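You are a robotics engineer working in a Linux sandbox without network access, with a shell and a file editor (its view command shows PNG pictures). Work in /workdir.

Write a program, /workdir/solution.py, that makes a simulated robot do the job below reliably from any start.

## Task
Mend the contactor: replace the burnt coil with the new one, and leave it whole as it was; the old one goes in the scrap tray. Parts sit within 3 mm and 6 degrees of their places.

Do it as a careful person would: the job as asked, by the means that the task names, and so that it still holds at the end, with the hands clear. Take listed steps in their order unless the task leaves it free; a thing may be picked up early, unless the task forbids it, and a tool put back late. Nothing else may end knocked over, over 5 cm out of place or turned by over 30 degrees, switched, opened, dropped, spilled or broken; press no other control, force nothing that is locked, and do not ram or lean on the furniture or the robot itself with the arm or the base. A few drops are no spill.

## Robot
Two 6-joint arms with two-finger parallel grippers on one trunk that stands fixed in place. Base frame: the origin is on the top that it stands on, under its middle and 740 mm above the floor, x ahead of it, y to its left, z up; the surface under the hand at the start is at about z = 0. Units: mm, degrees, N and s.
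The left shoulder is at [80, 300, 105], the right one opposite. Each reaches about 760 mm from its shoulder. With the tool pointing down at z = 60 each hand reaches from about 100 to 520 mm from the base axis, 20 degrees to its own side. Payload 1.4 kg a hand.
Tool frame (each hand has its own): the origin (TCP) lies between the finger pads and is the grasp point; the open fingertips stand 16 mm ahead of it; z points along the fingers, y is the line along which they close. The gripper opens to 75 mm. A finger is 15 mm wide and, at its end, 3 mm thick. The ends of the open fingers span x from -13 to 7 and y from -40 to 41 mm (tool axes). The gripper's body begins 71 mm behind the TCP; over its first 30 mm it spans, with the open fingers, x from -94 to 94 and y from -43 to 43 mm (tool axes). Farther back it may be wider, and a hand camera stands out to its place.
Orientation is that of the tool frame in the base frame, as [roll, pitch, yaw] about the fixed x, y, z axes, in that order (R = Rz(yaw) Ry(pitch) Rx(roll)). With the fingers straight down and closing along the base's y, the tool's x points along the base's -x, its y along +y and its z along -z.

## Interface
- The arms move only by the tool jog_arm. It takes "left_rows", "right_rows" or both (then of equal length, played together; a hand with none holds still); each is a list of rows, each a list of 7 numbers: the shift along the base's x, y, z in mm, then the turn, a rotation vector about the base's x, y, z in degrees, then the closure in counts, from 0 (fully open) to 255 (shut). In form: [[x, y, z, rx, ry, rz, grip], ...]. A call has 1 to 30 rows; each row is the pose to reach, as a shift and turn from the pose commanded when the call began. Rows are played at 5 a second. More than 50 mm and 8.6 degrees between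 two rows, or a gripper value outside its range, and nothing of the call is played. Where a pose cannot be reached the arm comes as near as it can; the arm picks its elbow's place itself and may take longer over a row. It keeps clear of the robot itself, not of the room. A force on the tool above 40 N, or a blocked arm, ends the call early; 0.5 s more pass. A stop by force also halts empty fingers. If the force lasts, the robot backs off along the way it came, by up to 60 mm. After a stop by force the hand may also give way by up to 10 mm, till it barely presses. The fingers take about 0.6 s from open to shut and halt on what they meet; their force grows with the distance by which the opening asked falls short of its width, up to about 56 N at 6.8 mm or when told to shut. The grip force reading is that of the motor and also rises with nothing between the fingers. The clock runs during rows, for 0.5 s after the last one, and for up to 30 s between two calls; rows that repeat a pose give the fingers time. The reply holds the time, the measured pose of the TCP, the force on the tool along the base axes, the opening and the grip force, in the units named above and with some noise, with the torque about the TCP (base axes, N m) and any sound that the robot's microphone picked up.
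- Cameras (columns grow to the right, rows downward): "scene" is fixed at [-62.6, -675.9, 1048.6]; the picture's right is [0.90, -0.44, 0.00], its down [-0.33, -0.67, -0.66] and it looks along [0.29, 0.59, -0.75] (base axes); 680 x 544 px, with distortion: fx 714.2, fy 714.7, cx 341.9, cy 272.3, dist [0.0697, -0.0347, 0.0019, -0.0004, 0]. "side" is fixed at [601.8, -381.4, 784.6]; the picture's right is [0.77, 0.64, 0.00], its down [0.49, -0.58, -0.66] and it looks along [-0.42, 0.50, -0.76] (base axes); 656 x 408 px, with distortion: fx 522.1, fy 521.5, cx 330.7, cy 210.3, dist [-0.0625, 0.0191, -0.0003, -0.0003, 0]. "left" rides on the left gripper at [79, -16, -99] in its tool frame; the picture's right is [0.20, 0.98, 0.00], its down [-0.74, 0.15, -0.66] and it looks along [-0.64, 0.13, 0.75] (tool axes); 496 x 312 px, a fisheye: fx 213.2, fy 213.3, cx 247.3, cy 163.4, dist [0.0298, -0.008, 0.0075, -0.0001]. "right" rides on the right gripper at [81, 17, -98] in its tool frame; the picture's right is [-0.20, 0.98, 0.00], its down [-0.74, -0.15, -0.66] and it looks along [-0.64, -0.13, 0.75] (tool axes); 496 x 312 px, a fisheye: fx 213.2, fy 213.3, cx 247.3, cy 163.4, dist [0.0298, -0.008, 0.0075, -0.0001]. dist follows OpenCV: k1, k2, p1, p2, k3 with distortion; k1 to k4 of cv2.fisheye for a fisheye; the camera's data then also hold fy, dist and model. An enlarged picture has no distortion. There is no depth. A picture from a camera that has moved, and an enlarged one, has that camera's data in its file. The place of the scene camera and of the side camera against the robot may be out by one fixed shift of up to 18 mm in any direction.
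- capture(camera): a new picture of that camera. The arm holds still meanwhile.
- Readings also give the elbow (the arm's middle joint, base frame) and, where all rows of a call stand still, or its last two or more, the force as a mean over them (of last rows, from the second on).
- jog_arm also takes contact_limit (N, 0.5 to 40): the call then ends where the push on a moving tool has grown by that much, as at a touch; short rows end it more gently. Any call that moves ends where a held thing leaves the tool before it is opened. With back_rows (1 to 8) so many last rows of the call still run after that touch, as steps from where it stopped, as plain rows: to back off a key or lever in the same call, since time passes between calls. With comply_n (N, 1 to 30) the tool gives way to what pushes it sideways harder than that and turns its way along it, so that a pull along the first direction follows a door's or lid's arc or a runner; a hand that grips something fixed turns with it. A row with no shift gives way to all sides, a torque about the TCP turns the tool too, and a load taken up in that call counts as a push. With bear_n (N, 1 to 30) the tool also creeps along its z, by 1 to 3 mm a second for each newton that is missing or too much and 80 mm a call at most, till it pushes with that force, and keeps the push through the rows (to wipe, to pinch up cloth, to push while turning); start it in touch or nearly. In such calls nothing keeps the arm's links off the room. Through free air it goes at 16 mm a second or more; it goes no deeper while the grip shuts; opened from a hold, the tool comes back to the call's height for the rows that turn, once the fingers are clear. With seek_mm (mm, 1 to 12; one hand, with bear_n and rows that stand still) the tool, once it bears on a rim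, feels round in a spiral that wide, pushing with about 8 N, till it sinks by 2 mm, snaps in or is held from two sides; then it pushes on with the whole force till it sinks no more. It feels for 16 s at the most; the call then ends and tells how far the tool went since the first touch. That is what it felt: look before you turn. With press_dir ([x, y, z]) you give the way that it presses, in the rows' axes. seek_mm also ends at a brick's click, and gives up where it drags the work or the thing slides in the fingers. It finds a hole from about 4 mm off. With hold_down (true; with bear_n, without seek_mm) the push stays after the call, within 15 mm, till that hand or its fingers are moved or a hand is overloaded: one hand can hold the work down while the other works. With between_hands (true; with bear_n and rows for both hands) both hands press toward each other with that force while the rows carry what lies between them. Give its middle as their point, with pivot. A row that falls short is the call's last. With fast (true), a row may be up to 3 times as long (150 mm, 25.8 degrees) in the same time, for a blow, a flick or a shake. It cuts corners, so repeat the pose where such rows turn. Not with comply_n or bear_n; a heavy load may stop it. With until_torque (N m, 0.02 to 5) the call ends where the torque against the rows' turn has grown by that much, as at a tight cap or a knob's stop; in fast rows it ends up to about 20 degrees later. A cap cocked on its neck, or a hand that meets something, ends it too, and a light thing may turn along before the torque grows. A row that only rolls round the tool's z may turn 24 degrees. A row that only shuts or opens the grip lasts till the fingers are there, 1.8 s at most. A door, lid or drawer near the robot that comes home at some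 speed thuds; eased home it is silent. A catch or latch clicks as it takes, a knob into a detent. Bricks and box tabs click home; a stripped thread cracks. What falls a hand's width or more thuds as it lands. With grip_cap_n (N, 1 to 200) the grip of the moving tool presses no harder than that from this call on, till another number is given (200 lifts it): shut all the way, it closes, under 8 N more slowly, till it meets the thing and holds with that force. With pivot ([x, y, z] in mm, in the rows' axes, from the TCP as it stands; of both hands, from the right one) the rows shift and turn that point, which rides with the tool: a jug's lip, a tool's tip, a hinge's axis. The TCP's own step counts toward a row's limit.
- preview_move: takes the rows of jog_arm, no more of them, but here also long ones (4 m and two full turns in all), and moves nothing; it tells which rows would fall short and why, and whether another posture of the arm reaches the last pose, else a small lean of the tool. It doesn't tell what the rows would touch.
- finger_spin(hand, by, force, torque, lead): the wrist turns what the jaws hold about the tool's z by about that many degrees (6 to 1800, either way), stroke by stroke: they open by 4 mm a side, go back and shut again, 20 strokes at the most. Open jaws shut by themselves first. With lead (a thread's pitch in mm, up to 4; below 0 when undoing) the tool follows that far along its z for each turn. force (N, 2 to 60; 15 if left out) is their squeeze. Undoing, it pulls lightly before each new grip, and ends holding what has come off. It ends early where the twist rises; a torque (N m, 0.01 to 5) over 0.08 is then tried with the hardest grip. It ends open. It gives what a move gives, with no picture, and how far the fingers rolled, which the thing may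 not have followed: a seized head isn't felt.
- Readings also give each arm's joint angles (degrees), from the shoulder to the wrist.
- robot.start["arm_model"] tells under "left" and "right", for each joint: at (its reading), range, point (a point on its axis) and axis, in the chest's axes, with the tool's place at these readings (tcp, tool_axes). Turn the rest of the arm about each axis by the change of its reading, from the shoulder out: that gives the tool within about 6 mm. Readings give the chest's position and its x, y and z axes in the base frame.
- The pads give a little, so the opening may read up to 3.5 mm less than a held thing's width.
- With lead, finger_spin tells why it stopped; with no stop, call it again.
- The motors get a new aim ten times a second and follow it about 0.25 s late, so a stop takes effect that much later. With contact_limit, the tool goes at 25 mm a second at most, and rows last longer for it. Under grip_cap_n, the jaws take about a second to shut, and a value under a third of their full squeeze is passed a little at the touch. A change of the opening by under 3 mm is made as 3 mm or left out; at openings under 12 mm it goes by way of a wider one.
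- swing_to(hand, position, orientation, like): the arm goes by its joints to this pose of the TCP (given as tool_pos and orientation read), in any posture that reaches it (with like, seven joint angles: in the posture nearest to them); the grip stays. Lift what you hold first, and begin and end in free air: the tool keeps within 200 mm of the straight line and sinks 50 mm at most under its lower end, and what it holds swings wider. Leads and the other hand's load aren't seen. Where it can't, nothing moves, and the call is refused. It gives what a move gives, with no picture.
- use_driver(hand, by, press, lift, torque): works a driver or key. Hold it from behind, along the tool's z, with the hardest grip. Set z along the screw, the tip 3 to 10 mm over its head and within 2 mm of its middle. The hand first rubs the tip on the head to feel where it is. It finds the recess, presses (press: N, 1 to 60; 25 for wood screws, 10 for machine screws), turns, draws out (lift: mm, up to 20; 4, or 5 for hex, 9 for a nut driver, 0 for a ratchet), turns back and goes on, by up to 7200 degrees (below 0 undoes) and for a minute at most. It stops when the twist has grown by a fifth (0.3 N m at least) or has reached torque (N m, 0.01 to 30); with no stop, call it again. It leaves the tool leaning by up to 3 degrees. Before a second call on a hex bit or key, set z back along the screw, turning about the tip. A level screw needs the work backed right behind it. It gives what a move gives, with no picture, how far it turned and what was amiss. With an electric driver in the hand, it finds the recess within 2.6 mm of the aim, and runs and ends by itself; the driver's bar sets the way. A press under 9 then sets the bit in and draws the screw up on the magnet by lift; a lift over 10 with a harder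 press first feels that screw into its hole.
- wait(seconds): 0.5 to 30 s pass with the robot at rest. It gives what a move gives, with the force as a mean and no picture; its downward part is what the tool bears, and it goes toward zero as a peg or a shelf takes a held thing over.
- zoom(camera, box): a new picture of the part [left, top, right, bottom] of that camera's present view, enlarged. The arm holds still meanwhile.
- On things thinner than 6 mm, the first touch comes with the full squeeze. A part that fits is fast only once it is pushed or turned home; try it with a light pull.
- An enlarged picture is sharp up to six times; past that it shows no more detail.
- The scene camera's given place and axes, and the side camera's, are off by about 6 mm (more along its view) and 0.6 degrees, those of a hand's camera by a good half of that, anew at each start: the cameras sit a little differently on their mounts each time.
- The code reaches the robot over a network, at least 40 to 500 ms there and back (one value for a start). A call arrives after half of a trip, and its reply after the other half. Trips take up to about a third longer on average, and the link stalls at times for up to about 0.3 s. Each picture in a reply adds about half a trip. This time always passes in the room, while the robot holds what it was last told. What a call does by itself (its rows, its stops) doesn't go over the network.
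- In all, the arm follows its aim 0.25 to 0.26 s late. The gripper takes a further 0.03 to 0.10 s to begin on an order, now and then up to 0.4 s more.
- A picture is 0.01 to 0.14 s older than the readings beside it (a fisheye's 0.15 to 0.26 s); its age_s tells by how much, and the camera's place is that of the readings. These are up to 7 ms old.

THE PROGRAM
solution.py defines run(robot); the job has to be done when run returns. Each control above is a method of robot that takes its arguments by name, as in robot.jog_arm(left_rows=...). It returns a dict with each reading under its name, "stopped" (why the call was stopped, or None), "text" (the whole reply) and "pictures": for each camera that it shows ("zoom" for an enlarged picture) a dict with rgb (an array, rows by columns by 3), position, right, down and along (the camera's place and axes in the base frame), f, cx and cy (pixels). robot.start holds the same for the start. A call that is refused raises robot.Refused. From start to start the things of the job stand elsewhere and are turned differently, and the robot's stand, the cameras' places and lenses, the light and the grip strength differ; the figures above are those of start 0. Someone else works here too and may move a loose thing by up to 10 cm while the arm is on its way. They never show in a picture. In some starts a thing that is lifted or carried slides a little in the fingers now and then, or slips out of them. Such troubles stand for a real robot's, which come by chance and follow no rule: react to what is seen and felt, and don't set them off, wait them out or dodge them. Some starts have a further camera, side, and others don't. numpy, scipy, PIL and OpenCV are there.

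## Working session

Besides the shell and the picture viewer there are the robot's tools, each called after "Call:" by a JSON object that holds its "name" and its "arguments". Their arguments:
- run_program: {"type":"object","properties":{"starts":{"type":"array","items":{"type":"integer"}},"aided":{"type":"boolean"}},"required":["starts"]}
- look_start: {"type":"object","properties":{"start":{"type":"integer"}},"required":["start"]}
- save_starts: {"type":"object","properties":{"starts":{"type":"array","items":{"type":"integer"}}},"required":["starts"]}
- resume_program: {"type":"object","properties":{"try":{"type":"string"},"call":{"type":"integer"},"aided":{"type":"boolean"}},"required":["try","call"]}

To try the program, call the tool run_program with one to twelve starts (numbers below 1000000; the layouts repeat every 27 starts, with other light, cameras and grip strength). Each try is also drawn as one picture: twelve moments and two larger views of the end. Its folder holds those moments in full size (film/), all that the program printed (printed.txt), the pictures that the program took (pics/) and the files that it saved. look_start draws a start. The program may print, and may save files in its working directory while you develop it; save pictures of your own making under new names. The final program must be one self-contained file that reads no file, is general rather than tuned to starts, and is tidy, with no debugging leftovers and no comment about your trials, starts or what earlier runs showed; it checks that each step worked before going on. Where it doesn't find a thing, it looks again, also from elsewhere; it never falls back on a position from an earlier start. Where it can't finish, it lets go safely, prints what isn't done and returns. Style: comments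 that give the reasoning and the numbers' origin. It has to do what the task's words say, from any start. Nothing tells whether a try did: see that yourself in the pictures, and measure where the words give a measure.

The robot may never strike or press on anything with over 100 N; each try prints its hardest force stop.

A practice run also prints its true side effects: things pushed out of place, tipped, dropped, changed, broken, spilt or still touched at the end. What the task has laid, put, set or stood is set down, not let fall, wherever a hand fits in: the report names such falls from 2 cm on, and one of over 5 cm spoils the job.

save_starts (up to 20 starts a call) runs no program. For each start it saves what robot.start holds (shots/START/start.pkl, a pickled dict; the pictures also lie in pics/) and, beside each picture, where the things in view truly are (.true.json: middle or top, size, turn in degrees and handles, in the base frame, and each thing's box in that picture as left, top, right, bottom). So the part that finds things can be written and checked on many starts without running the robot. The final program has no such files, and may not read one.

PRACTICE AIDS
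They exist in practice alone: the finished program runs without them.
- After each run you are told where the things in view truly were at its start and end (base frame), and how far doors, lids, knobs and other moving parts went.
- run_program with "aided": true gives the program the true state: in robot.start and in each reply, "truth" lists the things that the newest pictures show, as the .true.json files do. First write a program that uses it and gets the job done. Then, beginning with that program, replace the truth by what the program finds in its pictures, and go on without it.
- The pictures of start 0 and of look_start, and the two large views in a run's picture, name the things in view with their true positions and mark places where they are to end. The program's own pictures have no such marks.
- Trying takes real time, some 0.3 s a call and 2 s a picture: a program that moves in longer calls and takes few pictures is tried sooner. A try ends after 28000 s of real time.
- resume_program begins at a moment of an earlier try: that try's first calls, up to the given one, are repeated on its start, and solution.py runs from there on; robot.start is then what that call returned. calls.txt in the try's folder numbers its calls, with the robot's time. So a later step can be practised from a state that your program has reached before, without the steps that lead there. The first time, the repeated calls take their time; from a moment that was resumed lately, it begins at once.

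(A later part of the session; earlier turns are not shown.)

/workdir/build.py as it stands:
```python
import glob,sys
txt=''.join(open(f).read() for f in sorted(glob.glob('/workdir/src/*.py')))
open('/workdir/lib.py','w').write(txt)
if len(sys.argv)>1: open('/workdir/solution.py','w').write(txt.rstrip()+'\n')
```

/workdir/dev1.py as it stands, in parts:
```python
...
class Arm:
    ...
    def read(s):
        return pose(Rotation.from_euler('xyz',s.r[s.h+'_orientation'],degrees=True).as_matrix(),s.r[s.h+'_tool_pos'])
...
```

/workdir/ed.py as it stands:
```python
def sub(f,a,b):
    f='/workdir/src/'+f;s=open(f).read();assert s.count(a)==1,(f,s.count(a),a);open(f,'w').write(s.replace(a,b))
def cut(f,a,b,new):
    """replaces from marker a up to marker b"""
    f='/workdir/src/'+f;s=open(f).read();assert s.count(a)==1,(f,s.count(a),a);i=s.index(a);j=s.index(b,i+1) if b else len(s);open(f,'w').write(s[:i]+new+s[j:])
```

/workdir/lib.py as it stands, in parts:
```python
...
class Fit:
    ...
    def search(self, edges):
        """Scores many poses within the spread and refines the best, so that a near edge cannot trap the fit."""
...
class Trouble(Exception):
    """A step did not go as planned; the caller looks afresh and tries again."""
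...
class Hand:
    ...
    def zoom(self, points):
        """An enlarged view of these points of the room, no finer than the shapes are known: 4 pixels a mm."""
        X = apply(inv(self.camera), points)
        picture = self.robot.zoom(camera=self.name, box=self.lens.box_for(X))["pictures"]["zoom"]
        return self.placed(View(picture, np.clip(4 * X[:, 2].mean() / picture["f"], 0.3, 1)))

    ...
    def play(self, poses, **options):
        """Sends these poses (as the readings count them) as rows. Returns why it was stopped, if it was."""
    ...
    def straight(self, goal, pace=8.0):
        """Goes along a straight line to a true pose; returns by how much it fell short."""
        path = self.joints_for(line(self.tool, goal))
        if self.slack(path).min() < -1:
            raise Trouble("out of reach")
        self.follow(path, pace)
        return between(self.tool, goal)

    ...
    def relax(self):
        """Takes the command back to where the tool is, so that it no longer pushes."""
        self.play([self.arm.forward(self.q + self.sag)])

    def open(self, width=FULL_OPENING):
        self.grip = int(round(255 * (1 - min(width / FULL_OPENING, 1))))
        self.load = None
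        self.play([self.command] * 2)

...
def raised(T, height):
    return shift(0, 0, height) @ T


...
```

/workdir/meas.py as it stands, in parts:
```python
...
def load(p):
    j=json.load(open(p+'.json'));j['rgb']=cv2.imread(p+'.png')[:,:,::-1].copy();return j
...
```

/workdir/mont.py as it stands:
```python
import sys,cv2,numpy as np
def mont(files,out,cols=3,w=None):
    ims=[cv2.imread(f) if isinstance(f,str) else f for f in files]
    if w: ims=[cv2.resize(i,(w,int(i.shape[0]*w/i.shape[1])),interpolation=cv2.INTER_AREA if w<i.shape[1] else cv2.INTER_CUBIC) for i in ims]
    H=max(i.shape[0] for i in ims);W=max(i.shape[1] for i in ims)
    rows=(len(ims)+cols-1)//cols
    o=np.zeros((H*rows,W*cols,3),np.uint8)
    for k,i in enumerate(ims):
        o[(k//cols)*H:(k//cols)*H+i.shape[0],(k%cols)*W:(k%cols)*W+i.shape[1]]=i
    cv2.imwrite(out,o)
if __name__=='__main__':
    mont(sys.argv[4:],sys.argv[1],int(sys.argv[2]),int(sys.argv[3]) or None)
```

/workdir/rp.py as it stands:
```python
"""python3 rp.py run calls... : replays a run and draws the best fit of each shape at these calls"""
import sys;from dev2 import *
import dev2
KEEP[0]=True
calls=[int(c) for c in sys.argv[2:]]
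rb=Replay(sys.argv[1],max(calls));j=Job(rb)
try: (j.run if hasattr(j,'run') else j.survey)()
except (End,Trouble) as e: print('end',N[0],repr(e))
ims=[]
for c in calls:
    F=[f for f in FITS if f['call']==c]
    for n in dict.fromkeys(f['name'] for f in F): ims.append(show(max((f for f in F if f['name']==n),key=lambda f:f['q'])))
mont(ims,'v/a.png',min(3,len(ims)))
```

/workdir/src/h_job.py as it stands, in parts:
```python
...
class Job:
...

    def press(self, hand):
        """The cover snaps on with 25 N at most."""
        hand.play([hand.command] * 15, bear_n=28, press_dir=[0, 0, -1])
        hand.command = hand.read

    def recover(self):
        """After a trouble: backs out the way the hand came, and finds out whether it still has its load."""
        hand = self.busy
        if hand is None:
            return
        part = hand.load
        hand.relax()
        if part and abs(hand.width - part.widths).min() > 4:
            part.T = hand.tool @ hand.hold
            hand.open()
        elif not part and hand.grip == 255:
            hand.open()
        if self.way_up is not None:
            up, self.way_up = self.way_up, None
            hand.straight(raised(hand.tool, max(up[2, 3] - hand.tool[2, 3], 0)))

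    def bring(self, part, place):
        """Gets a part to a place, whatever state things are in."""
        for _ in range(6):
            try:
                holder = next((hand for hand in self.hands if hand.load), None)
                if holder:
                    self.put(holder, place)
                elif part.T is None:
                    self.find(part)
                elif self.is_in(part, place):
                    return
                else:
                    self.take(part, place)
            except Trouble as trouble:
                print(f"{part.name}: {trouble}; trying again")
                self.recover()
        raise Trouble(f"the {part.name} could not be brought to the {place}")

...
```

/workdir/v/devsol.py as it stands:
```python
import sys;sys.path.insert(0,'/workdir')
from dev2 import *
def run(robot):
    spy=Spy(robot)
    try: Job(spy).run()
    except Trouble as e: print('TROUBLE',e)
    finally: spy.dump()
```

```bash
cd /workdir && awk '/bring burnt/{p=1} p' runs/017_start0/log.txt | grep -v "fit BASE" | cut -c1-165
```

```text
[104] > bring burnt coil tray t=165.7
[104] > take burnt coil tray t=165.7
[104]   taking left q=[ 44.   9. 114.  45. 105.  43.] grasp=[ -6.   0.  24.   0. -20.   0.] w=46
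[104]   in seat burnt coil True [0. 0. 0. 0. 0. 0.]
[104]   route left n=54 top=83
[107]     fit OLD_COIL q=0.85 n=354 f=405 d=[-1.   0.2  0.1 -0.4  0.3 -0.3]
[107]     gap 1.12 -0.10
[108]   straight l to [314.3  89.3  78.9] short [ 0.2 -1.   0.4  0.  -0.  -0.1] F [-0.1  0.2 -1.1] w 65.8
[109]   straight l to [314.3  89.3  44.9] short [-0.4  0.9 -0.7  0.1 -0.   0. ] F [ 0.1  0.9 -1. ] w 65.8
[109] > steer left     burnt coil  t=176.2
[110]     fit OLD_COIL q=0.85 n=229 f=343 d=[ 0.  -0.1 -0.  -0.7 -1.2 -1.4]
[110]     gap 1.36 1.85
[111]   straight l to [313.8  89.6  43.7] short [-0.1 -0.1 -0.1  0.  -0.1 -0.2] F [-0.8 -0.4 -0.5] w 65.8
[112]     fit OLD_COIL q=0.86 n=196 f=336 d=[ 0.   0.2 -0.   1.  -0.1  1.8]
[112]     gap 1.91 0.19
[113]   straight l to [313.8  89.2  43.7] short [ 0.3 -0.1  0.   0.1  0.1 -0.1] F [-1.8  0.8 -1.1] w 65.8
[114]     fit OLD_COIL q=0.86 n=186 f=338 d=[-0.3 -0.2  0.2 -0.8  0.1 -1.6]
[114]     gap 1.73 -0.06
[115]   straight l to [313.6  89.5  43.9] short [ 0.6  0.1 -0.3  0.  -0.  -0. ] F [-0.5  0.1 -0.8] w 65.8
[116]     fit OLD_COIL q=0.84 n=194 f=339 d=[ 0.6  0.1 -0.3  0.3 -0.1  0.8]
[116]     gap 2.33 0.69
[117]   straight l to [314.1  89.4  43.6] short [-0.2 -1.2 -0.4 -0.   0.2 -0. ] F [-0.3 -0.9 -0.7] w 65.8
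[118]     fit OLD_COIL q=0.85 n=194 f=335 d=[-0.1 -0.   0.   0.   0.1 -0.1]
[118]     gap 1.34 0.61
[119]   shut w 45.4
[120]   straight l to [314.8  89.6  51. ] short [ 0.4 -0.3  1.3 -0.1  0.1  0.1] F [-1.3  1.4 -1.9] w 45.4
[121]   straight l to [314.8  89.6  99. ] short [ 0.9 -0.8  1.3 -0.2 -0.4  0.1] F [ 0.  -0.5 -0.1] w 45.4
[122]     fit OLD_COIL q=0.87 n=637 f=429 d=[ 0.3  0.2 -0.1  0.1  1.   0.6]
[122] > put left tray t=192.4
[122]   leaving tray [ 303. -122.    3.   -1.   -1.  -65.] q=[61. 39. 74. 46. 88. -3.] hold=[ -5.8   0.1  24.1  -0.5 -21.4  -0.3]
[122]   route left n=50 top=99
[124]     fit OLD_COIL q=0.86 n=637 f=374 d=[-0.  -0.  -0.  -0.1 -0.  -0. ]
[124]     fit TRAY q=0.73 n=422 f=374 d=[ 0.   2.9 -1.  -0.3 -1.3  0.8]
[124]     gap 3.41 -0.04
[124] > set_down left  t=198.8
[125]   straight l to [ 298.3 -116.8   32.8] short [ 1.  -1.7  1.4 -0.5 -0.3 -0.1] F [-1.   2.3 -2.1] w 45.4
[126]   straight l to [ 298.3 -116.8   27.3] short [-0.5  1.1 -1.6  0.1  0.3  0. ] F [-0.9  1.9  0. ] w 45.4
[127]   straight l to [ 298.3 -116.8   24.9] short [-0.5  1.  -4.   0.2  0.   0. ] F [ 1.1 -0.9  1.2] w 45.4
[128]   straight l to [ 298.3 -116.8   24.9] short [ 0.2  1.2 -4.   0.2  0.1  0.1] F [-1.7  1.1  0.2] w 45.4
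[131]   straight l to [ 298.  -117.6   64.2] short [-0.1 -0.5  2.2 -0.1 -0.2  0. ] F [ 0.4 -0.8 -0.5] w 65.5
[132]     fit OLD_COIL q=0.87 n=646 f=610 d=[-0.1 -1.1 -0.2 -0.7  0.1  0.4]
[132] > bring new coil seat t=210.2
[132] > take new coil seat t=210.2
[132]   taking left q=[21. 23. 99. 55. 91.  9.] grasp=[  5.  -0.  25.   8.  -0. 180.] w=46
[132]   route left n=34 top=76
[135]     fit NEW_COIL q=0.98 n=608 f=632 d=[-2.3 -0.7 -0.9 -0.2  0.   0.8]
[135]     gap 2.50 0.13
[136]   straight l to [389.5 183.6  60.5] short [-0.2  0.6 -0.7  0.1  0.2  0.1] F [0.6 0.7 0.1] w 65.5
[137]   straight l to [389.5 183.6  26.5] short [ 1.6  0.1 -1.2 -0.1  0.   0.1] F [-2.1  0.9 -0.5] w 65.5
[137] > steer left     new coil  t=222.7
[138]     fit NEW_COIL q=0.92 n=624 f=555 d=[-0.2 -0.1 -0.3 -0.2 -0.   0.1]
[138]     gap 1.77 2.63
[139]   straight l to [389.6 183.6  25.3] short [-1.4  0.8 -1.8  0.2  0.4  0. ] F [ 1.1 -0.3 -0.9] w 65.5
[140]     fit NEW_COIL q=0.92 n=619 f=545 d=[ 0.1  0.4  0.  -0.   0.1 -0. ]
[140]     gap 2.27 1.72
[141]   straight l to [389.5 183.4  25.3] short [ 0.7 -0.2  0.2  0.1 -0.1  0.1] F [-1.5  0.7 -1.2] w 65.5
[142]     fit NEW_COIL q=0.92 n=626 f=546 d=[ 0.1  0.4 -0.3  0.  -0.1 -0.1]
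[142]     gap 0.36 0.18
[143]   shut w 45.4
[144]   straight l to [389.  183.6  32.3] short [ 1.5 -0.9  3.  -0.2 -0.3 -0. ] F [ 0.5  0.1 -1.9] w 45.4
[146]   straight l to [389.  183.6  45.3] short [ 1.6 -0.8  2.3 -0.1 -0.5  0. ] F [-1.4 -0.2 -0.5] w 45.4
[147]     fit NEW_COIL q=0.94 n=624 f=546 d=[ 0.2 -0.4 -0.1  0.1 -0.1  0.1]
[147] > put left seat t=233.3
[147]   leaving seat [321.  89.  20.   0.   0. 179.] q=[ 39.  19. 101.  59.  94.  39.] hold=[  4.9   0.   25.3   8.1  -0.1 179.7]
[147]   route left n=34 top=118
[148] !! jog_arm stopped in row 8 (left hand): the held thing left the tool; the commanded pose is now the measured one []
[148] !! TROUBLE in put: stopped in row 8 (left hand): the held thing left the tool; the commanded pose is now the measured one
[148] > recover  t=236.0
[150] > take new coil seat t=238.3
[150]   taking left q=[ 29.   6. 101.  57.  97.  19.] grasp=[  6.  -0.  24.  31.  -0. 177.] w=46
[150]   route left n=9 top=153
[153]     fit NEW_COIL q=0.04 n=518 f=612 d=[ -3.4 -15.4   2.    0.4   0.4   6.4]
[153] > find new coil t=242.0
[153]   route left n=27 top=167
[158]     fit NEW_COIL q=0.98 n=662 f=1206 d=[ 1.  -0.4  0.8 -0.3 -0.1  6.3]
[158]     fit NEW_COIL q=0.99 n=662 f=1206 d=[ 0.9 -0.7  0.8 -0.3 -0.  -8.7]
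[158]     fit NEW_COIL q=0.45 n=579 f=1206 d=[ 1.7 -1.9  1.3 -0.4  0.1  6.8]
[158]     fit NEW_COIL q=0.99 n=663 f=1206 d=[ 0.6 -1.3  0.7  0.3  0.1 21.3]
[159]     fit NEW_COIL q=0.99 n=658 f=1391 d=[-0.5  0.5  0.4  0.2 -0.1 -0. ]
[159] > take new coil seat t=246.9
[159]   taking left q=[ 20.  20. 104.  54.  93.  27.] grasp=[  5.  -0.  25.   8.  -0. 180.] w=46
[159]   route left n=32 top=164
[162]     fit NEW_COIL q=0.99 n=606 f=641 d=[-0.5 -0.2 -0.9 -0.2 -0.   0.4]
[162]     gap 0.66 0.06
[163]   straight l to [373.9 187.   60.2] short [-1.5 -0.4 -2.2  0.1  0.2  0.2] F [-2.4  0.2 -0.2] w 65.5
[164]   straight l to [373.9 187.   26.2] short [-1.   0.8 -0.2 -0.   0.1 -0.2] F [0.6 0.4 0.9] w 65.5
[164] > steer left     new coil  t=259.8
[165]     fit NEW_COIL q=0.95 n=619 f=546 d=[-0.2 -0.  -0.5 -0.3 -0.   0.2]
[165]     gap 1.49 1.57
[166]   straight l to [374.  186.9  24.9] short [ 0.3 -0.8 -0.9  0.  -0.1 -0. ] F [ 0.9 -1.3  0.6] w 65.5
[167]     fit NEW_COIL q=0.94 n=623 f=547 d=[ 0.3  0.  -0.   0.1 -0.1 -0.1]
[167]     gap 0.53 0.94
[168]   shut w 45.4
[169]   straight l to [373.8 187.   32.9] short [ 0.5 -0.1  2.  -0.2 -0.3 -0. ] F [ 0.2 -0.8 -0.9] w 45.4
[170]   straight l to [373.8 187.   40.9] short [ 0.8 -0.3  2.4 -0.2 -0.5 -0. ] F [ 1.8 -1.4 -0.4] w 45.4
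[171]     fit NEW_COIL q=0.91 n=619 f=547 d=[ 0.2 -0.2  0.2 -0.2 -0.1  0.1]
[171] > put left seat t=267.6
[171]   leaving seat [321.  89.  20.   0.   0. 179.] q=[ 39.  19. 100.  59.  94.  39.] hold=[  4.3   0.1  25.9   8.   -0.  179.7]
[171]   route left n=27 top=114
[172] !! jog_arm stopped in row 7 (left hand): the held thing left the tool; the commanded pose is now the measured one []
[172] !! TROUBLE in put: stopped in row 7 (left hand): the held thing left the tool; the commanded pose is now the measured one
[172] > recover  t=269.9
[174] > take new coil seat t=272.2
[174]   taking left q=[ 27.   5. 102.  59. 102.  32.] grasp=[  6.  -0.  24.  31.  -0. 177.] w=46
[174]   route left n=9 top=146
[177]     fit NEW_COIL q=0.13 n=624 f=618 d=[-4.8  4.5  1.5 -0.7  0.2  1.5]
[177] > find new coil t=275.9
[177]   route left n=35 top=166
[182]     fit NEW_COIL q=0.99 n=620 f=1199 d=[-0.4 -0.5  0.6 -0.4  0.1 -7.1]
[182]     fit NEW_COIL q=0.99 n=620 f=1199 d=[-0.3 -0.6  0.6 -0.4  0.1  7.8]
[182]     fit NEW_COIL q=0.99 n=620 f=1199 d=[ 0.1  0.7  0.5  0.4 -0.  22.8]
[182]     fit NEW_COIL q=0.50 n=532 f=1199 d=[ 0.8 -1.2  0.1 -0.1  0.3  7.8]
[183]     fit NEW_COIL q=0.99 n=615 f=1378 d=[ 0.3 -1.   0.2 -0.2  0.  -0. ]
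[183] !! TROUBLE in bring: the new coil could not be brought to the seat
```

```bash
cd /workdir && python3 -c "
import pickle,numpy as np
s,c=pickle.load(open('runs/017_start0/calls.pkl','rb'))
for i in (143,144,145,146,148,149,170,172):
    n,k,r=c[i-1]
    print(i,n,r['time'],r['left_tool_pos'],r['left_orientation'],r['left_grip_width'],r['left_grip_force'],r['left_contact_force'],[l for l in r['text'].split('\n') if 'heard' in l])
print(np.array(c[147][1]['left_rows']).round(0)[:12])
"; ls runs/017_start0/pics | grep png | tail -12 | tr '\n' ' '; ls runs/017_start0/film; python3 -c "
import cv2,numpy as np
from mont import mont
mont([cv2.imread('runs/017_start0/pics/%s_zoom.png'%n) for n in (142,147,153)],'v/a.png',3)"
```

```text
143 jog_arm 228.5 [367.9, 176.5, 24.3] [178.9, 2.9, 168.4] 45.4 55.9 [-1.2, 0.9, 0.6] []
144 jog_arm 230.3 [366.4, 177.4, 28.3] [178.8, 2.6, 168.4] 45.4 56.1 [0.5, 0.1, -1.9] []
145 jog_arm 231.3 [364.8, 177.8, 29.4] [178.7, 2.2, 168.4] 45.4 55.7 [-0.5, 0.7, -2.0] []
146 jog_arm 233.3 [366.4, 177.3, 42.0] [178.9, 2.4, 168.4] 45.4 56.1 [-1.4, -0.2, -0.5] []
148 jog_arm 236.0 [351.3, 148.1, 118.2] [178.7, 3.4, 171.2] 0.0 38.5 [-0.4, 1.1, -1.4] []
149 jog_arm 236.9 [351.2, 148.4, 118.3] [178.8, 3.2, 171.3] 0.0 37.8 [-0.6, 1.3, -1.5] []
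170 jog_arm 267.6 [353.1, 180.8, 37.7] [177.6, 2.8, -172.3] 45.4 56.0 [1.8, -1.4, -0.4] []
172 jog_arm 269.9 [349.8, 168.0, 112.2] [177.2, 3.1, -173.5] 0.0 38.6 [0.9, 0.3, 0.1] []
[[  0.   0.   8.  -1.  -0.  -0. 255.]
 [  1.  -0.  14.  -1.  -0.  -0. 255.]
 [  1.  -0.  24.  -1.  -0.  -0. 255.]
 [  2.  -0.  39.  -1.  -0.  -0. 255.]
 [  1.   0.  59.  -1.  -0.  -0. 255.]
 [ -3.  -3.  79.   0.  -1.   0. 255.]
 [-16. -25.  74.   1.  -1.   3. 255.]
 [-30. -47.  74.   1.  -1.   5. 255.]
 [-45. -65.  74.   1.  -1.   8. 255.]
 [-58. -80.  74.   1.  -2.  10. 255.]
 [-68. -91.  74.   1.  -2.  11. 255.]
 [-70. -93.  66.   1.  -2.  12. 255.]]
186_left.png 187_zoom.png 188_zoom.png 192_zoom.png 195_zoom.png 197_zoom.png 202_zoom.png 208_zoom.png 212_zoom.png 213_left.png 214_zoom.png 215_zoom.png 00_0s.png
01_20s.png
02_38s.png
03_59s.png
04_78s.png
05_98s.png
06_122s.png
07_147s.png
08_174s.png
09_210s.png
10_249s.png
11_283s.png[ WARN:0@0.008] global loadsave.cpp:275 findDecoder imread_('runs/017_start0/pics/142_zoom.png'): can't open/read file: check file path/integrity
[ WARN:0@0.015] global loadsave.cpp:275 findDecoder imread_('runs/017_start0/pics/153_zoom.png'): can't open/read file: check file path/integrity
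Traceback (most recent call last):
  File "<string>", line 4, in <module>
    mont([cv2.imread('runs/017_start0/pics/%s_zoom.png'%n) for n in (142,147,153)],'v/a.png',3)
    ~~~~^^^^^^^^^^^^^^^^^^^^^^^^^^^^^^^^^^^^^^^^^^^^^^^^^^^^^^^^^^^^^^^^^^^^^^^^^^^^^^^^^^^^^^^
  File "/workdir/mont.py", line 5, in mont
    H=max(i.shape[0] for i in ims);W=max(i.shape[1] for i in ims)
  File "/workdir/mont.py", line 5, in <genexpr>
    H=max(i.shape[0] for i in ims);W=max(i.shape[1] for i in ims)
          ^^^^^^^
AttributeError: 'NoneType' object has no attribute 'shape'
```

View /workdir/v/a.png

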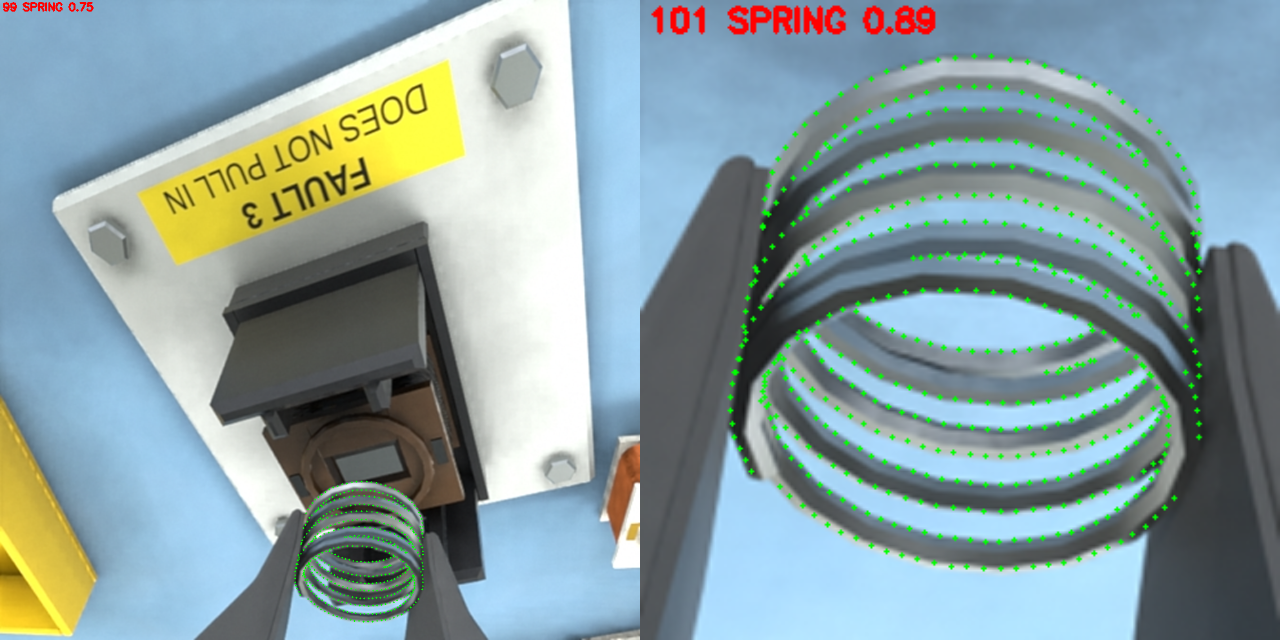

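```bash
cd /workdir && python3 rp.py runs/017_start0 142 147 153 | tail -1; sed -n 172,186p runs/017_start0/calls.txt | cut -c1-120
```

```text
end 153 End()
172 269.9 s jog_arm
173 270.7 s jog_arm
174 272.2 s jog_arm
175 274.6 s jog_arm
176 275.9 s jog_arm
177 276.0 s zoom
178 279.2 s jog_arm
179 280.6 s jog_arm
180 280.7 s zoom
181 281.1 s capture
182 281.4 s zoom
183 282.5 s zoom
```

View /workdir/v/a.png

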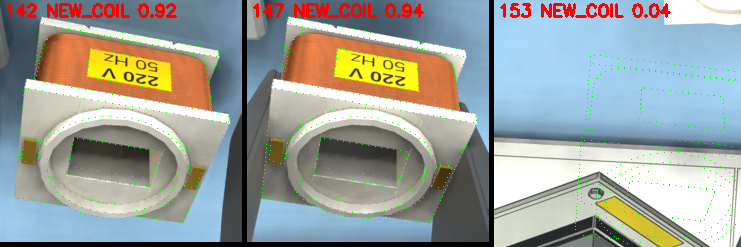

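```bash
cd /workdir && cat > solution.py <<'E'
import numpy as np
def run(robot):
    for k in range(12):
        r=robot.jog_arm(left_rows=[[0,0,4,0,0,0,255],[0,0,8,0,0,0,255]])
        print(r['time'],r['left_tool_pos'],r['left_grip_width'],r['left_grip_force'],r['left_contact_force'],r['stopped'])
        robot.zoom(camera='left',box=[170,60,330,220])
        if r['stopped']: break
E
```

```text
(no output)
```

Call:
{"name": "resume_program", "arguments": {"try": "runs/017_start0", "call": 147}}

```text
start 0: the program ran to its end; ended at 241 s after 12 calls; force stops 0; side effects: none; picture: runs/018_start0/film.png
truly, at the start (base frame, mm): new coil middle [371.0, 173.0, 16.0], turned 78.0 degrees; contactor cover middle [300.0, 80.0, 69.0], turned -90.0 degrees; scrap tray top [285.0, -127.0, 3.0], turned -109.0 degrees; scrap tray middle [285.0, -127.0, 18.0], turned -109.0 degrees; leaflet middle [567.0, 107.0, 133.0], turned -88.0 degrees; green coil middle [150.0, -380.0, 25.0], turned 9.0 degrees
truly, at the end (base frame, mm): new coil middle [364.0, 175.0, 16.0], turned 85.0 degrees; return spring middle [333.0, 305.0, 10.0], turned -89.0 degrees; contact carrier middle [128.0, -76.0, 25.0], turned -179.0 degrees; contactor cover middle [331.0, 469.0, 45.0], turned -60.0 degrees; burnt coil middle [284.0, -131.0, 20.0], turned -154.0 degrees; scrap tray top [285.0, -127.0, 3.0], turned -109.0 degrees; green coil middle [150.0, -380.0, 25.0], turned 9.0 degrees; leaflet middle [567.0, 107.0, 133.0], turned -88.0 degrees; scrap tray middle [285.0, -127.0, 18.0], turned -109.0 degrees
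234.6 [365.7, 176.9, 45.9] 45.4 55.7 [-1.4, 0.7, -2.5] None
235.8 [365.6, 177.8, 52.9] 45.4 55.9 [-1.0, -0.3, -2.7] None
237.0 [366.3, 176.4, 60.8] 45.4 56.5 [3.0, -1.3, -2.1] None
238.2 [366.0, 176.4, 68.1] 45.4 55.9 [0.2, 1.0, -2.3] None
239.4 [366.2, 176.5, 76.0] 45.4 55.9 [-1.1, 1.0, -3.2] None
240.8 [367.1, 176.5, 86.9] 0.0 37.6 [-0.8, 0.7, -1.7] stopped in row 2 (left hand): the held thing left the tool; the commanded pose is now the measured one
```

```bash
cd /workdir && cp v/devsol.py solution.py; sed -i 's/for _ in range(6):/for _ in range(16):/' src/h_job.py; python3 build.py; grep -n "range(16)" src/*.py
```

```text
src/a_geometry.py:165:        a = np.radians(np.arange(16) * 22.5)
src/h_job.py:319:        for _ in range(16):
```

Call:
{"name": "run_program", "arguments": {"starts": [0]}}

```text
start 0: the program ran to its end; ended at 426 s after 282 calls; force stops 0; side effects: none; picture: runs/019_start0/film.png
truly, at the start (base frame, mm): new coil middle [371.0, 173.0, 16.0], turned 78.0 degrees; contactor cover middle [300.0, 80.0, 69.0], turned -90.0 degrees; scrap tray top [285.0, -127.0, 3.0], turned -109.0 degrees; scrap tray middle [285.0, -127.0, 18.0], turned -109.0 degrees; leaflet middle [567.0, 107.0, 133.0], turned -88.0 degrees; green coil middle [150.0, -380.0, 25.0], turned 9.0 degrees
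truly, at the end (base frame, mm): new coil middle [300.0, 79.0, 36.0], turned 90.0 degrees; contactor cover middle [300.0, 80.0, 69.0], turned -90.0 degrees; burnt coil middle [283.0, -129.0, 20.0], turned -154.0 degrees; scrap tray top [285.0, -127.0, 3.0], turned -109.0 degrees; green coil middle [150.0, -380.0, 25.0], turned 9.0 degrees; scrap tray middle [285.0, -127.0, 18.0], turned -109.0 degrees; leaflet middle [567.0, 107.0, 133.0], turned -88.0 degrees
```

```bash
cd /workdir && awk '/bring new/{p=1} p' runs/019_start0/log.txt | grep -v "fit BASE\|route\|fit NEW" | sed 's/ straight//; s/short//' | cut -c1-135 | awk 'NR>14'
```

```text
[141]   leaving seat [320.  87.  20.   0.   0. 179.] q=[ 39.  18. 101.  59.  94.  39.] hold=[   4.1    0.1   27.2   -8.5    0.2 -179.8]
[142] > insert left   t=230.2
[142] > steer left     t=230.2
[143]     gap 1.99 -8.34
[144]   l to [316.2  86.9 107.1]  [ 1.2 -1.   1.9 -0.1  0.1 -0. ] F [ 0.   0.  -1.3] w 45.4
[145]     gap 0.97 -1.94
[145] > steer left     t=232.5
[146]     gap 0.96 24.54
[147]   l to [316.1  86.9  80.7]  [ 0.   0.3 -0.3 -0.1 -0.1  0.2] F [ 1.9 -0.3 -0.4] w 45.1
[148]     gap 1.04 -3.63
[149]   l to [316.6  86.8  84.8]  [-0.5 -0.1 -1.9  0.   0.2 -0. ] F [ 0.  -0.5 -1.1] w 45.1
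[150]     gap 1.12 1.92
[151]   l to [316.5  86.8  84.8]  [-0.6  0.7  1.3 -0.1 -0.   0.1] F [ 1.2 -0.4 -1.2] w 45.1
[152]     gap 1.65 -1.13
[153]   l to [316.6  86.8  84.8]  [ 0.4 -0.2  1.5 -0.2 -0.2  0. ] F [-0.6  1.1 -1.3] w 45.1
[154]     gap 0.86 -1.36
[155]   l to [316.6  86.9  84.8]  [ 0.   1.   1.9  0.1  0.1 -0. ] F [ 0.4 -0.2 -0.7] w 45.1
[156]     gap 1.44 -1.92
[157]   l to [316.6  86.8  84.7]  [-0.1  0.6 -0.6  0.1 -0.1  0.2] F [-0.1 -0.5 -0.9] w 45.1
[158]     gap 0.79 0.70
[159]   l to [316.5  86.8  80.5]  [-1.5  0.9 -1.3  0.3  0.3  0.1] F [-1.3  1.2 -0.5] w 45.1
[160]   l to [316.5  86.8  76.9]  [ 0.  -0.1 -1.2 -0.  -0.1 -0.2] F [-1.7  1.1 -1.1] w 45.1
[161]   l to [316.5  86.8  64.3]  [-0.2  0.8  0.1 -0.   0.  -0.1] F [ 0.7 -1.1 -1.6] w 45.1
[162]   l to [316.5  86.8  60.2]  [-0.3  0.2 -0.6  0.1  0.  -0. ] F [-1.   1.6 -1.4] w 45.1
[163]   l to [316.5  86.8  56.9]  [-0.4  0.3 -1.5 -0.  -0.1 -0.1] F [ 1.5 -1.1 -0.5] w 45.1
[164]   l to [316.5  86.8  54.3]  [-0.3  0.3 -1.9  0.1  0.1  0.1] F [ 1.5 -1.4  1.1] w 45.1
[165]   l to [316.5  86.8  52.2]  [-0.6  0.1 -4.   0.1  0.1 -0. ] F [ 3.6 -2.   2.1] w 45.1
[166]   l to [316.5  86.8  52.3]  [ 0.   0.7 -4.   0.2  0.   0.1] F [ 0.9  0.1 -0.4] w 45.1
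[170]   l to [317.   86.2  91.5]  [-0.5  0.7 -1.6  0.  -0.   0. ] F [ 0.  -0.3 -0.2] w 65.2
[171]   in seat new coil True [-0.   0.7  0.4 -0.  -0.3  0.1]
[171] > bring spring seat t=264.5
[171] > take spring seat t=264.5
[171]   taking left q=[ -1.  12. 116.  50.  91.   1.] grasp=[ -4.   2.  22.  -1.  -5. -30.] w=30
[174]     fit SPRING q=0.88 n=503 f=654 d=[-0.6  0.3  0.4  0.1  0.1  0.6]
[174]     gap 0.74 -0.13
[175]   l to [353.8 316.5  51.6]  [ 0.5 -0.5 -0.6  0.1 -0.1 -0. ] F [-2.6 -0.5 -0.7] w 50.1
[176]   l to [353.8 316.5  22.6]  [-1.3 -0.2 -1.1  0.1  0.  -0. ] F [-0.3  0.5 -0.1] w 50.1
[176] > steer left     spring  t=273.9
[177]     fit SPRING q=0.90 n=549 f=575 d=[ 0.3 -0.2 -0.4 -0.3 -0.4  0.8]
[177]     gap 1.37 2.58
[178]   l to [353.8 316.5  21.2]  [-1.9 -0.1 -1.4  0.   0.1  0. ] F [0.7 0.1 0.3] w 50.1
[179]     fit SPRING q=0.89 n=555 f=571 d=[ 0.2 -0.2 -0.2 -0.1 -0.1  0.9]
[179]     gap 1.97 1.60
[180]   l to [354.  316.5  21.1]  [-1.3 -0.1 -0.6  0.   0.   0. ] F [ 0.6 -0.2 -0.6] w 50.1
[181]     fit SPRING q=0.91 n=563 f=571 d=[-0.2  0.4  0.4 -0.  -0.1  0.9]
[181]     gap 1.81 0.49
[182]   l to [353.7 316.6  21.3]  [ 0.3  0.2 -0.1  0.   0.2  0.2] F [-2.5 -0.7 -0.7] w 50.1
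[183]     fit SPRING q=0.90 n=568 f=574 d=[ 0.4 -0.5 -0.6 -0.  -0.   1. ]
[183]     gap 0.73 0.76
[184]   shut w 28.8
[185]   l to [353.8 316.5  28.8]  [-1.3 -0.4 -1.9 -0.   0.2 -0.1] F [0.7 0.4 0.4] w 28.8
[186]   l to [353.8 316.5  36.8]  [-1.6 -0.1 -2.1 -0.   0.2  0. ] F [-0.2  0.3  0. ] w 28.8
[187]     fit SPRING q=0.86 n=562 f=576 d=[ 0.1  0.3 -0.3  0.6 -0.8  0.1]
[187] > put left seat t=285.8
[187]   leaving seat [320.  87.  48.   0.   0.  -1.] q=[41. 18. 95. 63. 90.  7.] hold=[ -3.8   2.7  22.9  -2.5  -4.6 -34.3]
[188] > insert left   t=291.0
[188] > steer left     t=291.0
[189]     fit SPRING q=0.87 n=552 f=460 d=[-0.2 -0.1  0.   0.9  0.1 -0.2]
[189]     gap 2.58 1.52
[190]   l to [316.3  89.9  95.8]  [ 0.3 -0.6  0.7 -0.2  0.   0.1] F [-0.8 -0.3 -0.3] w 28.8
[191]     fit SPRING q=0.85 n=548 f=458 d=[-0.2  0.1  0.2  0.   0.1 -0.2]
[191]     gap 0.84 -0.55
[191] > steer left     t=292.9
[192]     fit SPRING q=0.86 n=551 f=458 d=[-0.   0.   0.   0.1  0.  -0.2]
[192]     gap 0.86 18.98
[193]   l to [316.5  89.9  76.1]  [-1.1  0.3 -1.7 -0.   0.1 -0.2] F [-0.9  0.3 -0.7] w 28.8
[194]     fit SPRING q=0.91 n=546 f=433 d=[ 0.1  0.   0.1 -0.2 -0.  -0. ]
[194]     gap 1.64 1.67
[195]   l to [316.4  89.8  76. ]  [ 0.7 -1.3  0.4 -0.1 -0.3  0. ] F [-1.8  2.1 -1.6] w 28.8
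[196]     fit SPRING q=0.87 n=538 f=425 d=[ 0.2 -0.1 -0.2 -0.1 -0.7  0.1]
[196]     gap 1.84 -1.03
[197]   l to [316.5  89.8  76.2]  [-0.  -0.1 -2.4  0.1  0.2 -0.1] F [ 0.   0.  -0.9] w 28.8
[198]     fit SPRING q=0.88 n=540 f=434 d=[-0.4  0.2  0.3 -0.1  0.2 -0. ]
[198]     gap 0.72 3.28
[199]   l to [316.7  89.6  75.9]  [ 1.1 -1.   0.3  0.1 -0.1  0. ] F [-1.   1.4  0.4] w 28.8
[200]     fit SPRING q=0.91 n=535 f=425 d=[ 0.4 -0.3 -0.4  0.1 -0.5  0.2]
[200]     gap 0.88 -0.84
[201]   l to [316.5  89.9  76.3]  [-0.8  1.1 -0.5  0.1 -0.   0.2] F [-0.1 -0.3  0.3] w 28.8
[202]     fit SPRING q=0.89 n=539 f=431 d=[-0.   0.1 -0.   0.1  0.3  0.2]
[202]     gap 1.65 0.79
[203]   l to [316.4  89.9  76.3]  [-0.6  0.8 -0.5 -0.   0.2  0. ] F [ 1.1 -1.   0.2] w 28.8
[204]     fit SPRING q=0.88 n=542 f=432 d=[-0.2  0.1  0.2  0.2 -0.1  0.1]
[204]     gap 0.87 0.88
[205]   l to [316.7  89.8  72. ]  [-0.4 -0.4 -0.  -0.1  0.1 -0.1] F [-0.5 -0.8 -0.4] w 28.8
[206]   l to [316.7  89.8  67. ]  [-1.1  0.3 -3.   0.1  0.3  0. ] F [-0.1 -1.   2.4] w 28.8
[207]   l to [316.7  89.8  65.1]  [-0.7  0.7 -4.8  0.1  0.3  0. ] F [-0.2 -0.1  2.6] w 28.8
[208]   l to [316.7  89.8  64.8]  [-0.6  1.1 -5.2  0.2  0.4  0.1] F [ 2.6 -2.2  2.6] w 28.8
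[210]     fit SPRING q=0.86 n=473 f=417 d=[ 0.3 -0.2 -0.3 -0.2 -0.4  0.1]
[212]   l to [316.8  88.8 100.3]  [ 0.3 -0.6  0.2  0.  -0.1 -0. ] F [-1.5  1.1 -0.5] w 49.0
[213]     fit SPRING q=0.98 n=456 f=476 d=[-0.6  0.8  0.4 -0.2  0.3  0.1]
[213]   in seat spring True [ 0.  -0.4 -0.2 -0.5 -0.3  0. ]
[213] > bring carrier seat t=316.7
[213] > take carrier seat t=316.7
[213]   taking left q=[79. 21. 98. 47. 88. -9.] grasp=[ -5.   0.  36.   0. -15.   0.] w=40
[216]     fit CARRIER q=0.77 n=346 f=667 d=[ 0.9  1.7  0.1  0.1 -0.3  0.1]
[216]     gap 1.28 0.02
[217]   l to [142.4 -61.4  80.2]  [-0.6 -0.5  1.2 -0.2 -0.2 -0.1] F [-0.6 -1.3 -0.1] w 59.9
[218]   l to [142.4 -61.4  36.2]  [ 0.6  1.8 -2.3  0.3 -0.   0. ] F [ 0.  -1.3  0.1] w 59.9
[218] > steer left     carrier  t=327.2
[219]     fit CARRIER q=0.70 n=364 f=567 d=[-0.8 -0.7  0.3  0.   0.4  0.2]
[219]     gap 2.87 3.03
[220]   l to [142.2 -61.1  35.5]  [ 0.1 -1.4 -0.4 -0.1  0.1  0. ] F [-0.5  2.2 -0.8] w 59.9
[221]     fit CARRIER q=0.70 n=376 f=571 d=[ 0.2 -0.6 -0.1  0.   0.2 -0. ]
[221]     gap 1.42 0.75
[222]   l to [141.9 -61.3  35.5]  [-0.5 -0.4 -0.8  0.1  0.1  0. ] F [0.  2.4 0.5] w 59.9
[223]     fit CARRIER q=0.69 n=364 f=568 d=[ 0.1 -0.  -0.  -0.  -0.1 -0. ]
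[223]     gap 0.43 1.05
[224]   shut w 39.5
[225]   l to [142.6 -61.   43.3]  [ 0.  -2.6  3.2 -0.8 -0.2 -0.1] F [-0.2  1.3 -2.1] w 39.5
[228]   l to [142.6 -61.   51.3]  [ 0.  -0.4  4.4 -0.6 -0.1  0. ] F [-0.1 -2.9 -1.5] w 39.5
[229]     fit CARRIER q=0.69 n=364 f=567 d=[-0.3  0.5 -0.1 -0.2  0.3 -0.4]
[229] > put left seat t=338.4
[229]   leaving seat [320.  87.  54.   0.   0.  -1.] q=[ 43.  10. 101.  60. 101.  42.] hold=[ -5.7   0.   36.7   0.4 -15.3   0.4]
[230] > insert left   t=345.4
[230] > steer left     t=345.4
[231]     fit CARRIER q=0.69 n=365 f=430 d=[ 0.2 -0.1 -0.2 -0.   0.  -0.1]
[231]     gap 4.23 -3.49
[232]   l to [314.   87.  120.9]  [ 0.8 -0.7  2.2 -0.2 -0.5  0. ] F [-0.3  0.1 -1.7] w 39.5
[233]     fit CARRIER q=0.67 n=364 f=429 d=[ 0.1  0.  -0.1 -0.  -0.1 -0. ]
[233]     gap 0.95 -2.49
[233] > steer left     t=347.6
[234]     fit CARRIER q=0.68 n=364 f=429 d=[-0.  0.  0.  0.  0.  0.]
[234]     gap 0.96 11.02
[235]   l to [313.9  86.9 107.5]  [-0.4  0.   0.6  0.1 -0.1 -0.1] F [ 1.2 -0.1 -0.8] w 39.5
[236]     fit CARRIER q=0.70 n=365 f=425 d=[-0.1  0.3  0.1  0.3  0.1  0.4]
[236]     gap 0.40 -0.13
[237]   l to [313.9  86.9 102.3]  [ 0.5  0.1  0.4 -0.  -0.1  0.1] F [ 0.3 -0.3  0. ] w 39.5
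[238]   l to [313.9  86.9  96.9]  [-0.2  0.2 -1.8 -0.   0.1  0.1] F [ 0.3  0.  -0.6] w 39.5
[239]   l to [313.9  86.9  94.7]  [-0.  -0.3  3.5 -0.3 -0.5 -0. ] F [ 0.8 -0.5 -2.2] w 39.5
[240]   l to [313.9  86.9  87.2]  [ 0.1 -0.3 -3.8  0.1  0.1 -0. ] F [ 1.3 -1.2  4.5] w 39.5
[241]   l to [313.9  86.9  87. ]  [ 0.2 -0.  -4.1  0.1  0.1 -0. ] F [ 1.1 -1.6  3.1] w 39.5
[243]     fit CARRIER q=0.70 n=344 f=421 d=[ 0.7  0.1 -0.3  0.1 -0.5 -0.2]
[245]   l to [313.3  86.5 136.1]  [-0.5  0.2  0.3  0.  -0.  -0. ] F [-0.2  0.2 -0.5] w 59.6
[246]     fit CARRIER q=0.77 n=329 f=539 d=[ 0.1  0.5 -0.7  0.8  0.8  0.2]
[246]   in seat carrier True [ 0.3  0.1 -0.7  0.7  0.2 -0.1]
[246] > bring cover seat t=364.1
[246] > take cover seat t=364.1
[246]   taking left q=[-27.   6. 113.  48.  92.   3.] grasp=[ -5.   0.  60.   0. -15.   0.] w=56
[249]     fit COVER q=0.99 n=590 f=638 d=[ 0.2  0.5  0.7 -0.  -0.1  0.3]
[249]     gap 0.47 -0.14
[250]   l to [352.6 455.6 120.2]  [ 0.2  0.   0.9  0.2 -0.1 -0.1] F [ 0.  -0.7 -0.1] w 74.5
[251]   l to [352.6 455.6  61.2]  [-1.6 -0.7 -0.3  0.1  0.3 -0. ] F [-1.1  0.1 -0.2] w 74.5
[251] > steer left     cover  t=375.6
[252]     fit COVER q=0.95 n=620 f=537 d=[-0.3 -0.2 -0.4  0.   0.2 -0.1]
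[252]     gap 2.35 1.71
[253]   l to [352.6 455.6  60. ]  [-1.8  0.2 -1.2 -0.1  0.2  0.3] F [1.1 0.8 0.3] w 74.5
[254]     fit COVER q=0.95 n=620 f=536 d=[ 0.4  0.6  0.2 -0.  -0.   0.1]
[254]     gap 1.96 1.39
[255]   l to [352.6 455.9  60.1]  [-1.4  0.5 -1.   0.1  0.4 -0.1] F [-0.1  0.4  1.2] w 74.5
[256]     fit COVER q=0.96 n=620 f=537 d=[-0.   0.1  0.1  0.1  0.   0. ]
[256]     gap 2.09 1.39
[257]   l to [352.6 455.9  60.1]  [-1.  -0.4 -0.7 -0.1  0.3 -0. ] F [-1.7 -1.2 -0.6] w 74.5
[258]     fit COVER q=0.96 n=620 f=537 d=[-0.3 -0.5 -0.4 -0.   0.  -0.1]
[258]     gap 1.54 1.23
[259]   shut w 55.7
[260]   l to [353.5 456.7  68.1]  [ 1.2  0.7  1.8  0.3 -0.5  0. ] F [-0.9 -0.9 -1.8] w 55.7
[261]   l to [353.5 456.7  76.1]  [ 1.5  1.5  0.8  0.2 -0.3  0.1] F [2.3 1.4 0. ] w 55.7
[262]     fit COVER q=0.94 n=620 f=537 d=[ 0.1  0.7 -0.2 -0.   0.   0.3]
[262] > put left seat t=386.9
[262]   leaving seat [320.  87.  24.   0.   0.  -1.] q=[ 42.  10. 102.  58. 101.  41.] hold=[ -4.3  -0.2  61.1  -0.1 -15.3  -0.2]
[264] > insert left   t=395.1
[264] > steer left     t=395.1
[265]     fit COVER q=0.99 n=621 f=386 d=[-0.1  0.   0.   0.   0.   0. ]
[265]     gap 1.51 -2.43
[265] > steer left     t=395.1
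[266]     fit COVER q=0.99 n=621 f=386 d=[-0.  0. -0.  0.  0.  0.]
[266]     gap 1.53 50.08
[267]   l to [315.6  86.7 127.6]  [ 0.6 -0.5  1.8 -0.4 -0.3 -0.2] F [ 0.6 -1.  -0.5] w 55.7
[268]     fit COVER q=0.98 n=621 f=379 d=[ 0.  -0.1  0.  -0.1 -0.  -0. ]
[268]     gap 1.51 -1.56
[269]   l to [315.6  86.7 127.6]  [ 0.4  0.1  1.2 -0.1 -0.2  0.2] F [ 0.2 -1.5 -0.4] w 55.7
[270]     fit COVER q=0.99 n=621 f=379 d=[-0. -0.  0.  0.  0.  0.]
[270]     gap 0.35 -1.27
[271]   l to [315.7  86.7 121.3]  [ 0.3 -0.1  1.1 -0.1 -0.2  0.1] F [-2.2  2.  -3.4] w 55.7
[272]   l to [315.7  86.7  93.1]  [ 0.5 -0.4  1.8 -0.1 -0.3 -0.1] F [ 1.6 -2.8 -1.1] w 55.7
[273]   l to [315.7  86.7  87.2]  [ 0.3 -0.4  0.4 -0.1 -0.2 -0.2] F [-1.7  1.4 -2. ] w 55.7
[274]   l to [315.7  86.7  82.8]  [-0.1 -0.1 -3.4  0.  -0.1  0.1] F [0.2 0.3 2.4] w 55.7
[275]   l to [315.7  86.7  82.3]  [-0.1 -0.  -4.  -0.1  0.   0.2] F [-0.1 -0.3  1.9] w 55.7
[275] > press left t=411.6
[276] !! jog_arm None ['heard: snap']
[278]     fit COVER q=0.98 n=624 f=368 d=[-3.6  1.3  1.   1.3  3.4  0.4]
[280]   l to [315.8  87.1 144.3]  [-0.8  0.2 38.8 -1.  -1.6 -0.1] F [-1.5  0.6 -0.9] w 74.8
[281]     fit COVER q=0.99 n=611 f=418 d=[ 0.1 -0.1  0.2 -0.  -0.2 -0.2]
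[281]   in seat cover True [-0.4  0.1  0.5 -0.1  0.4 -0.3]
```

View /workdir/runs/019_start0/film.png

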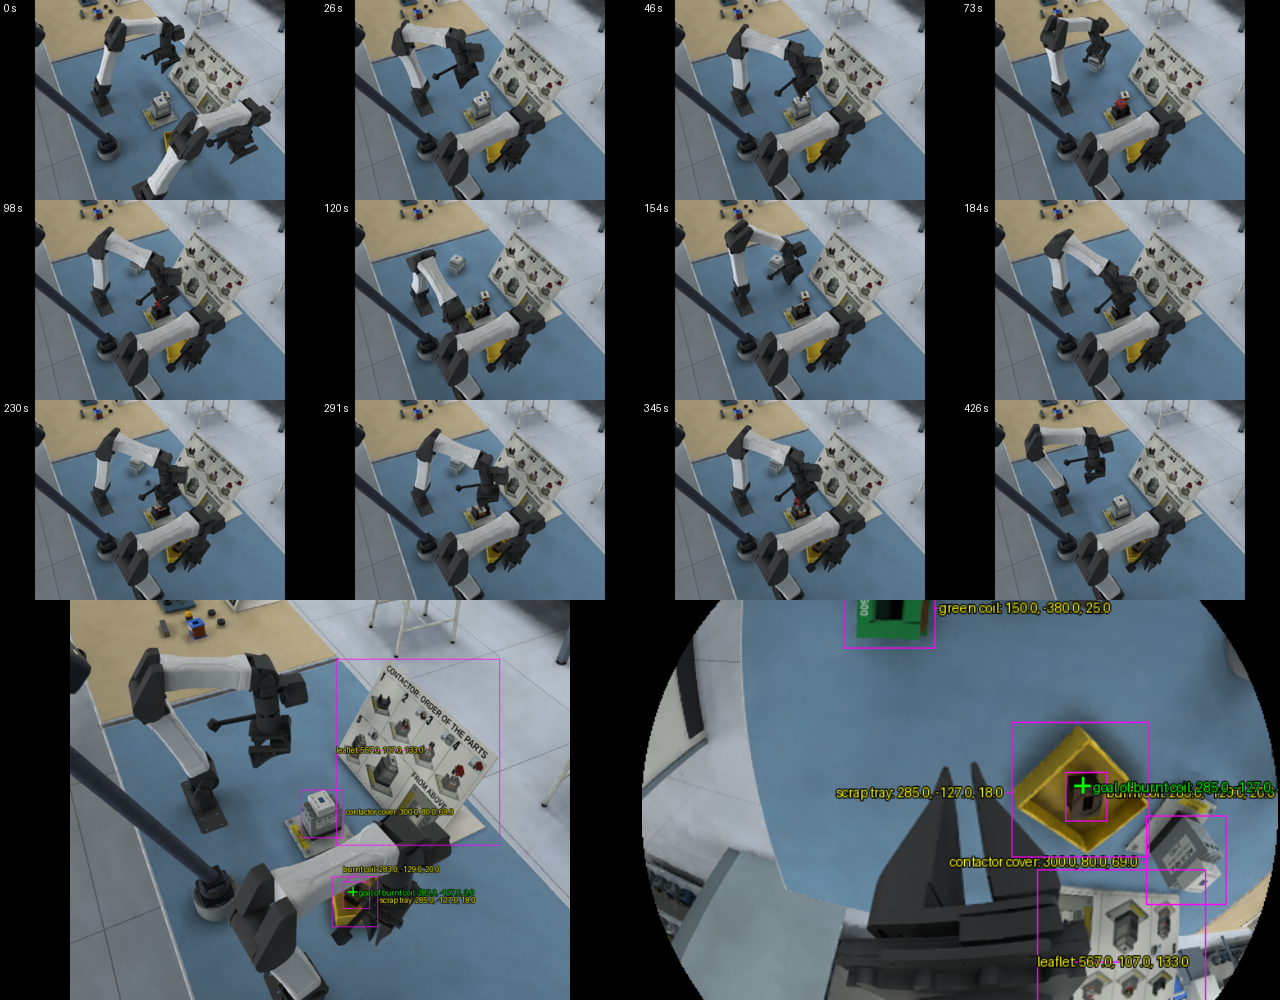

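```bash
cd /workdir && cat > e1.py <<'E'
from ed import *
cut('h_job.py','''    def press(self, hand):''','''    def recover(self):''','''    def press(self, hand):
        """Pushes till the cover snaps on. That takes 25 N at most; the soft arm gives 0.7 N for each mm of lead."""
        start = hand.command
        for lead in range(6, 61, 6):
            stop = hand.play([raised(start, -lead)] * 2)
            snapped = "snap" in hand.reply["text"]
            if stop or snapped or hand.force[2] > 32:
                break
        hand.relax()
        # Where no snap was heard, a pull of about 3 N tells whether it is fast.
        if not snapped and hand.straight(raised(hand.tool, 5), pace=4)[2] < 3.5:
            raise Trouble("the cover has not snapped on")

''')
E
python3 e1.py && python3 build.py && cat > sm.py <<'E'
"""summary of the latest runs: python3 sm.py first [last]"""
import sys,glob,re,os
a=int(sys.argv[1]);b=int(sys.argv[2]) if len(sys.argv)>2 else 10**6
for d in sorted(glob.glob('/workdir/runs/*'),key=lambda d:int(os.path.basename(d).split('_')[0])):
    n=int(os.path.basename(d).split('_')[0])
    if not a<=n<=b or not os.path.exists(d+'/log.txt'): continue
    L=open(d+'/log.txt').read().split('\n');part='';out=[];last=None
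    for l in L:
        m=re.search(r'> bring (.*) t=',l)
        if m: part=m.group(1)
        if '!!' in l and 'TROUBLE' in l or 'REFUSED' in l or 'thud' in l:
            t=re.sub(r'; the commanded.*|!! (TROUBLE in )?|stopped in row \d+ \(\w+ hand\): ','',l)[:90]+f' <{part}>'
            if t.split(']',1)[1]!=last: out.append(t)
            last=t.split(']',1)[1]
    hands=''.join(m.group(1) for l in L for m in [re.search(r'taking (\w)',l)] if m)
    print(os.path.basename(d),hands,'snap' if any('snap' in l for l in L) else '-');[print('   ',o) for o in out[:6]]
E
```

```text
(no output)
```

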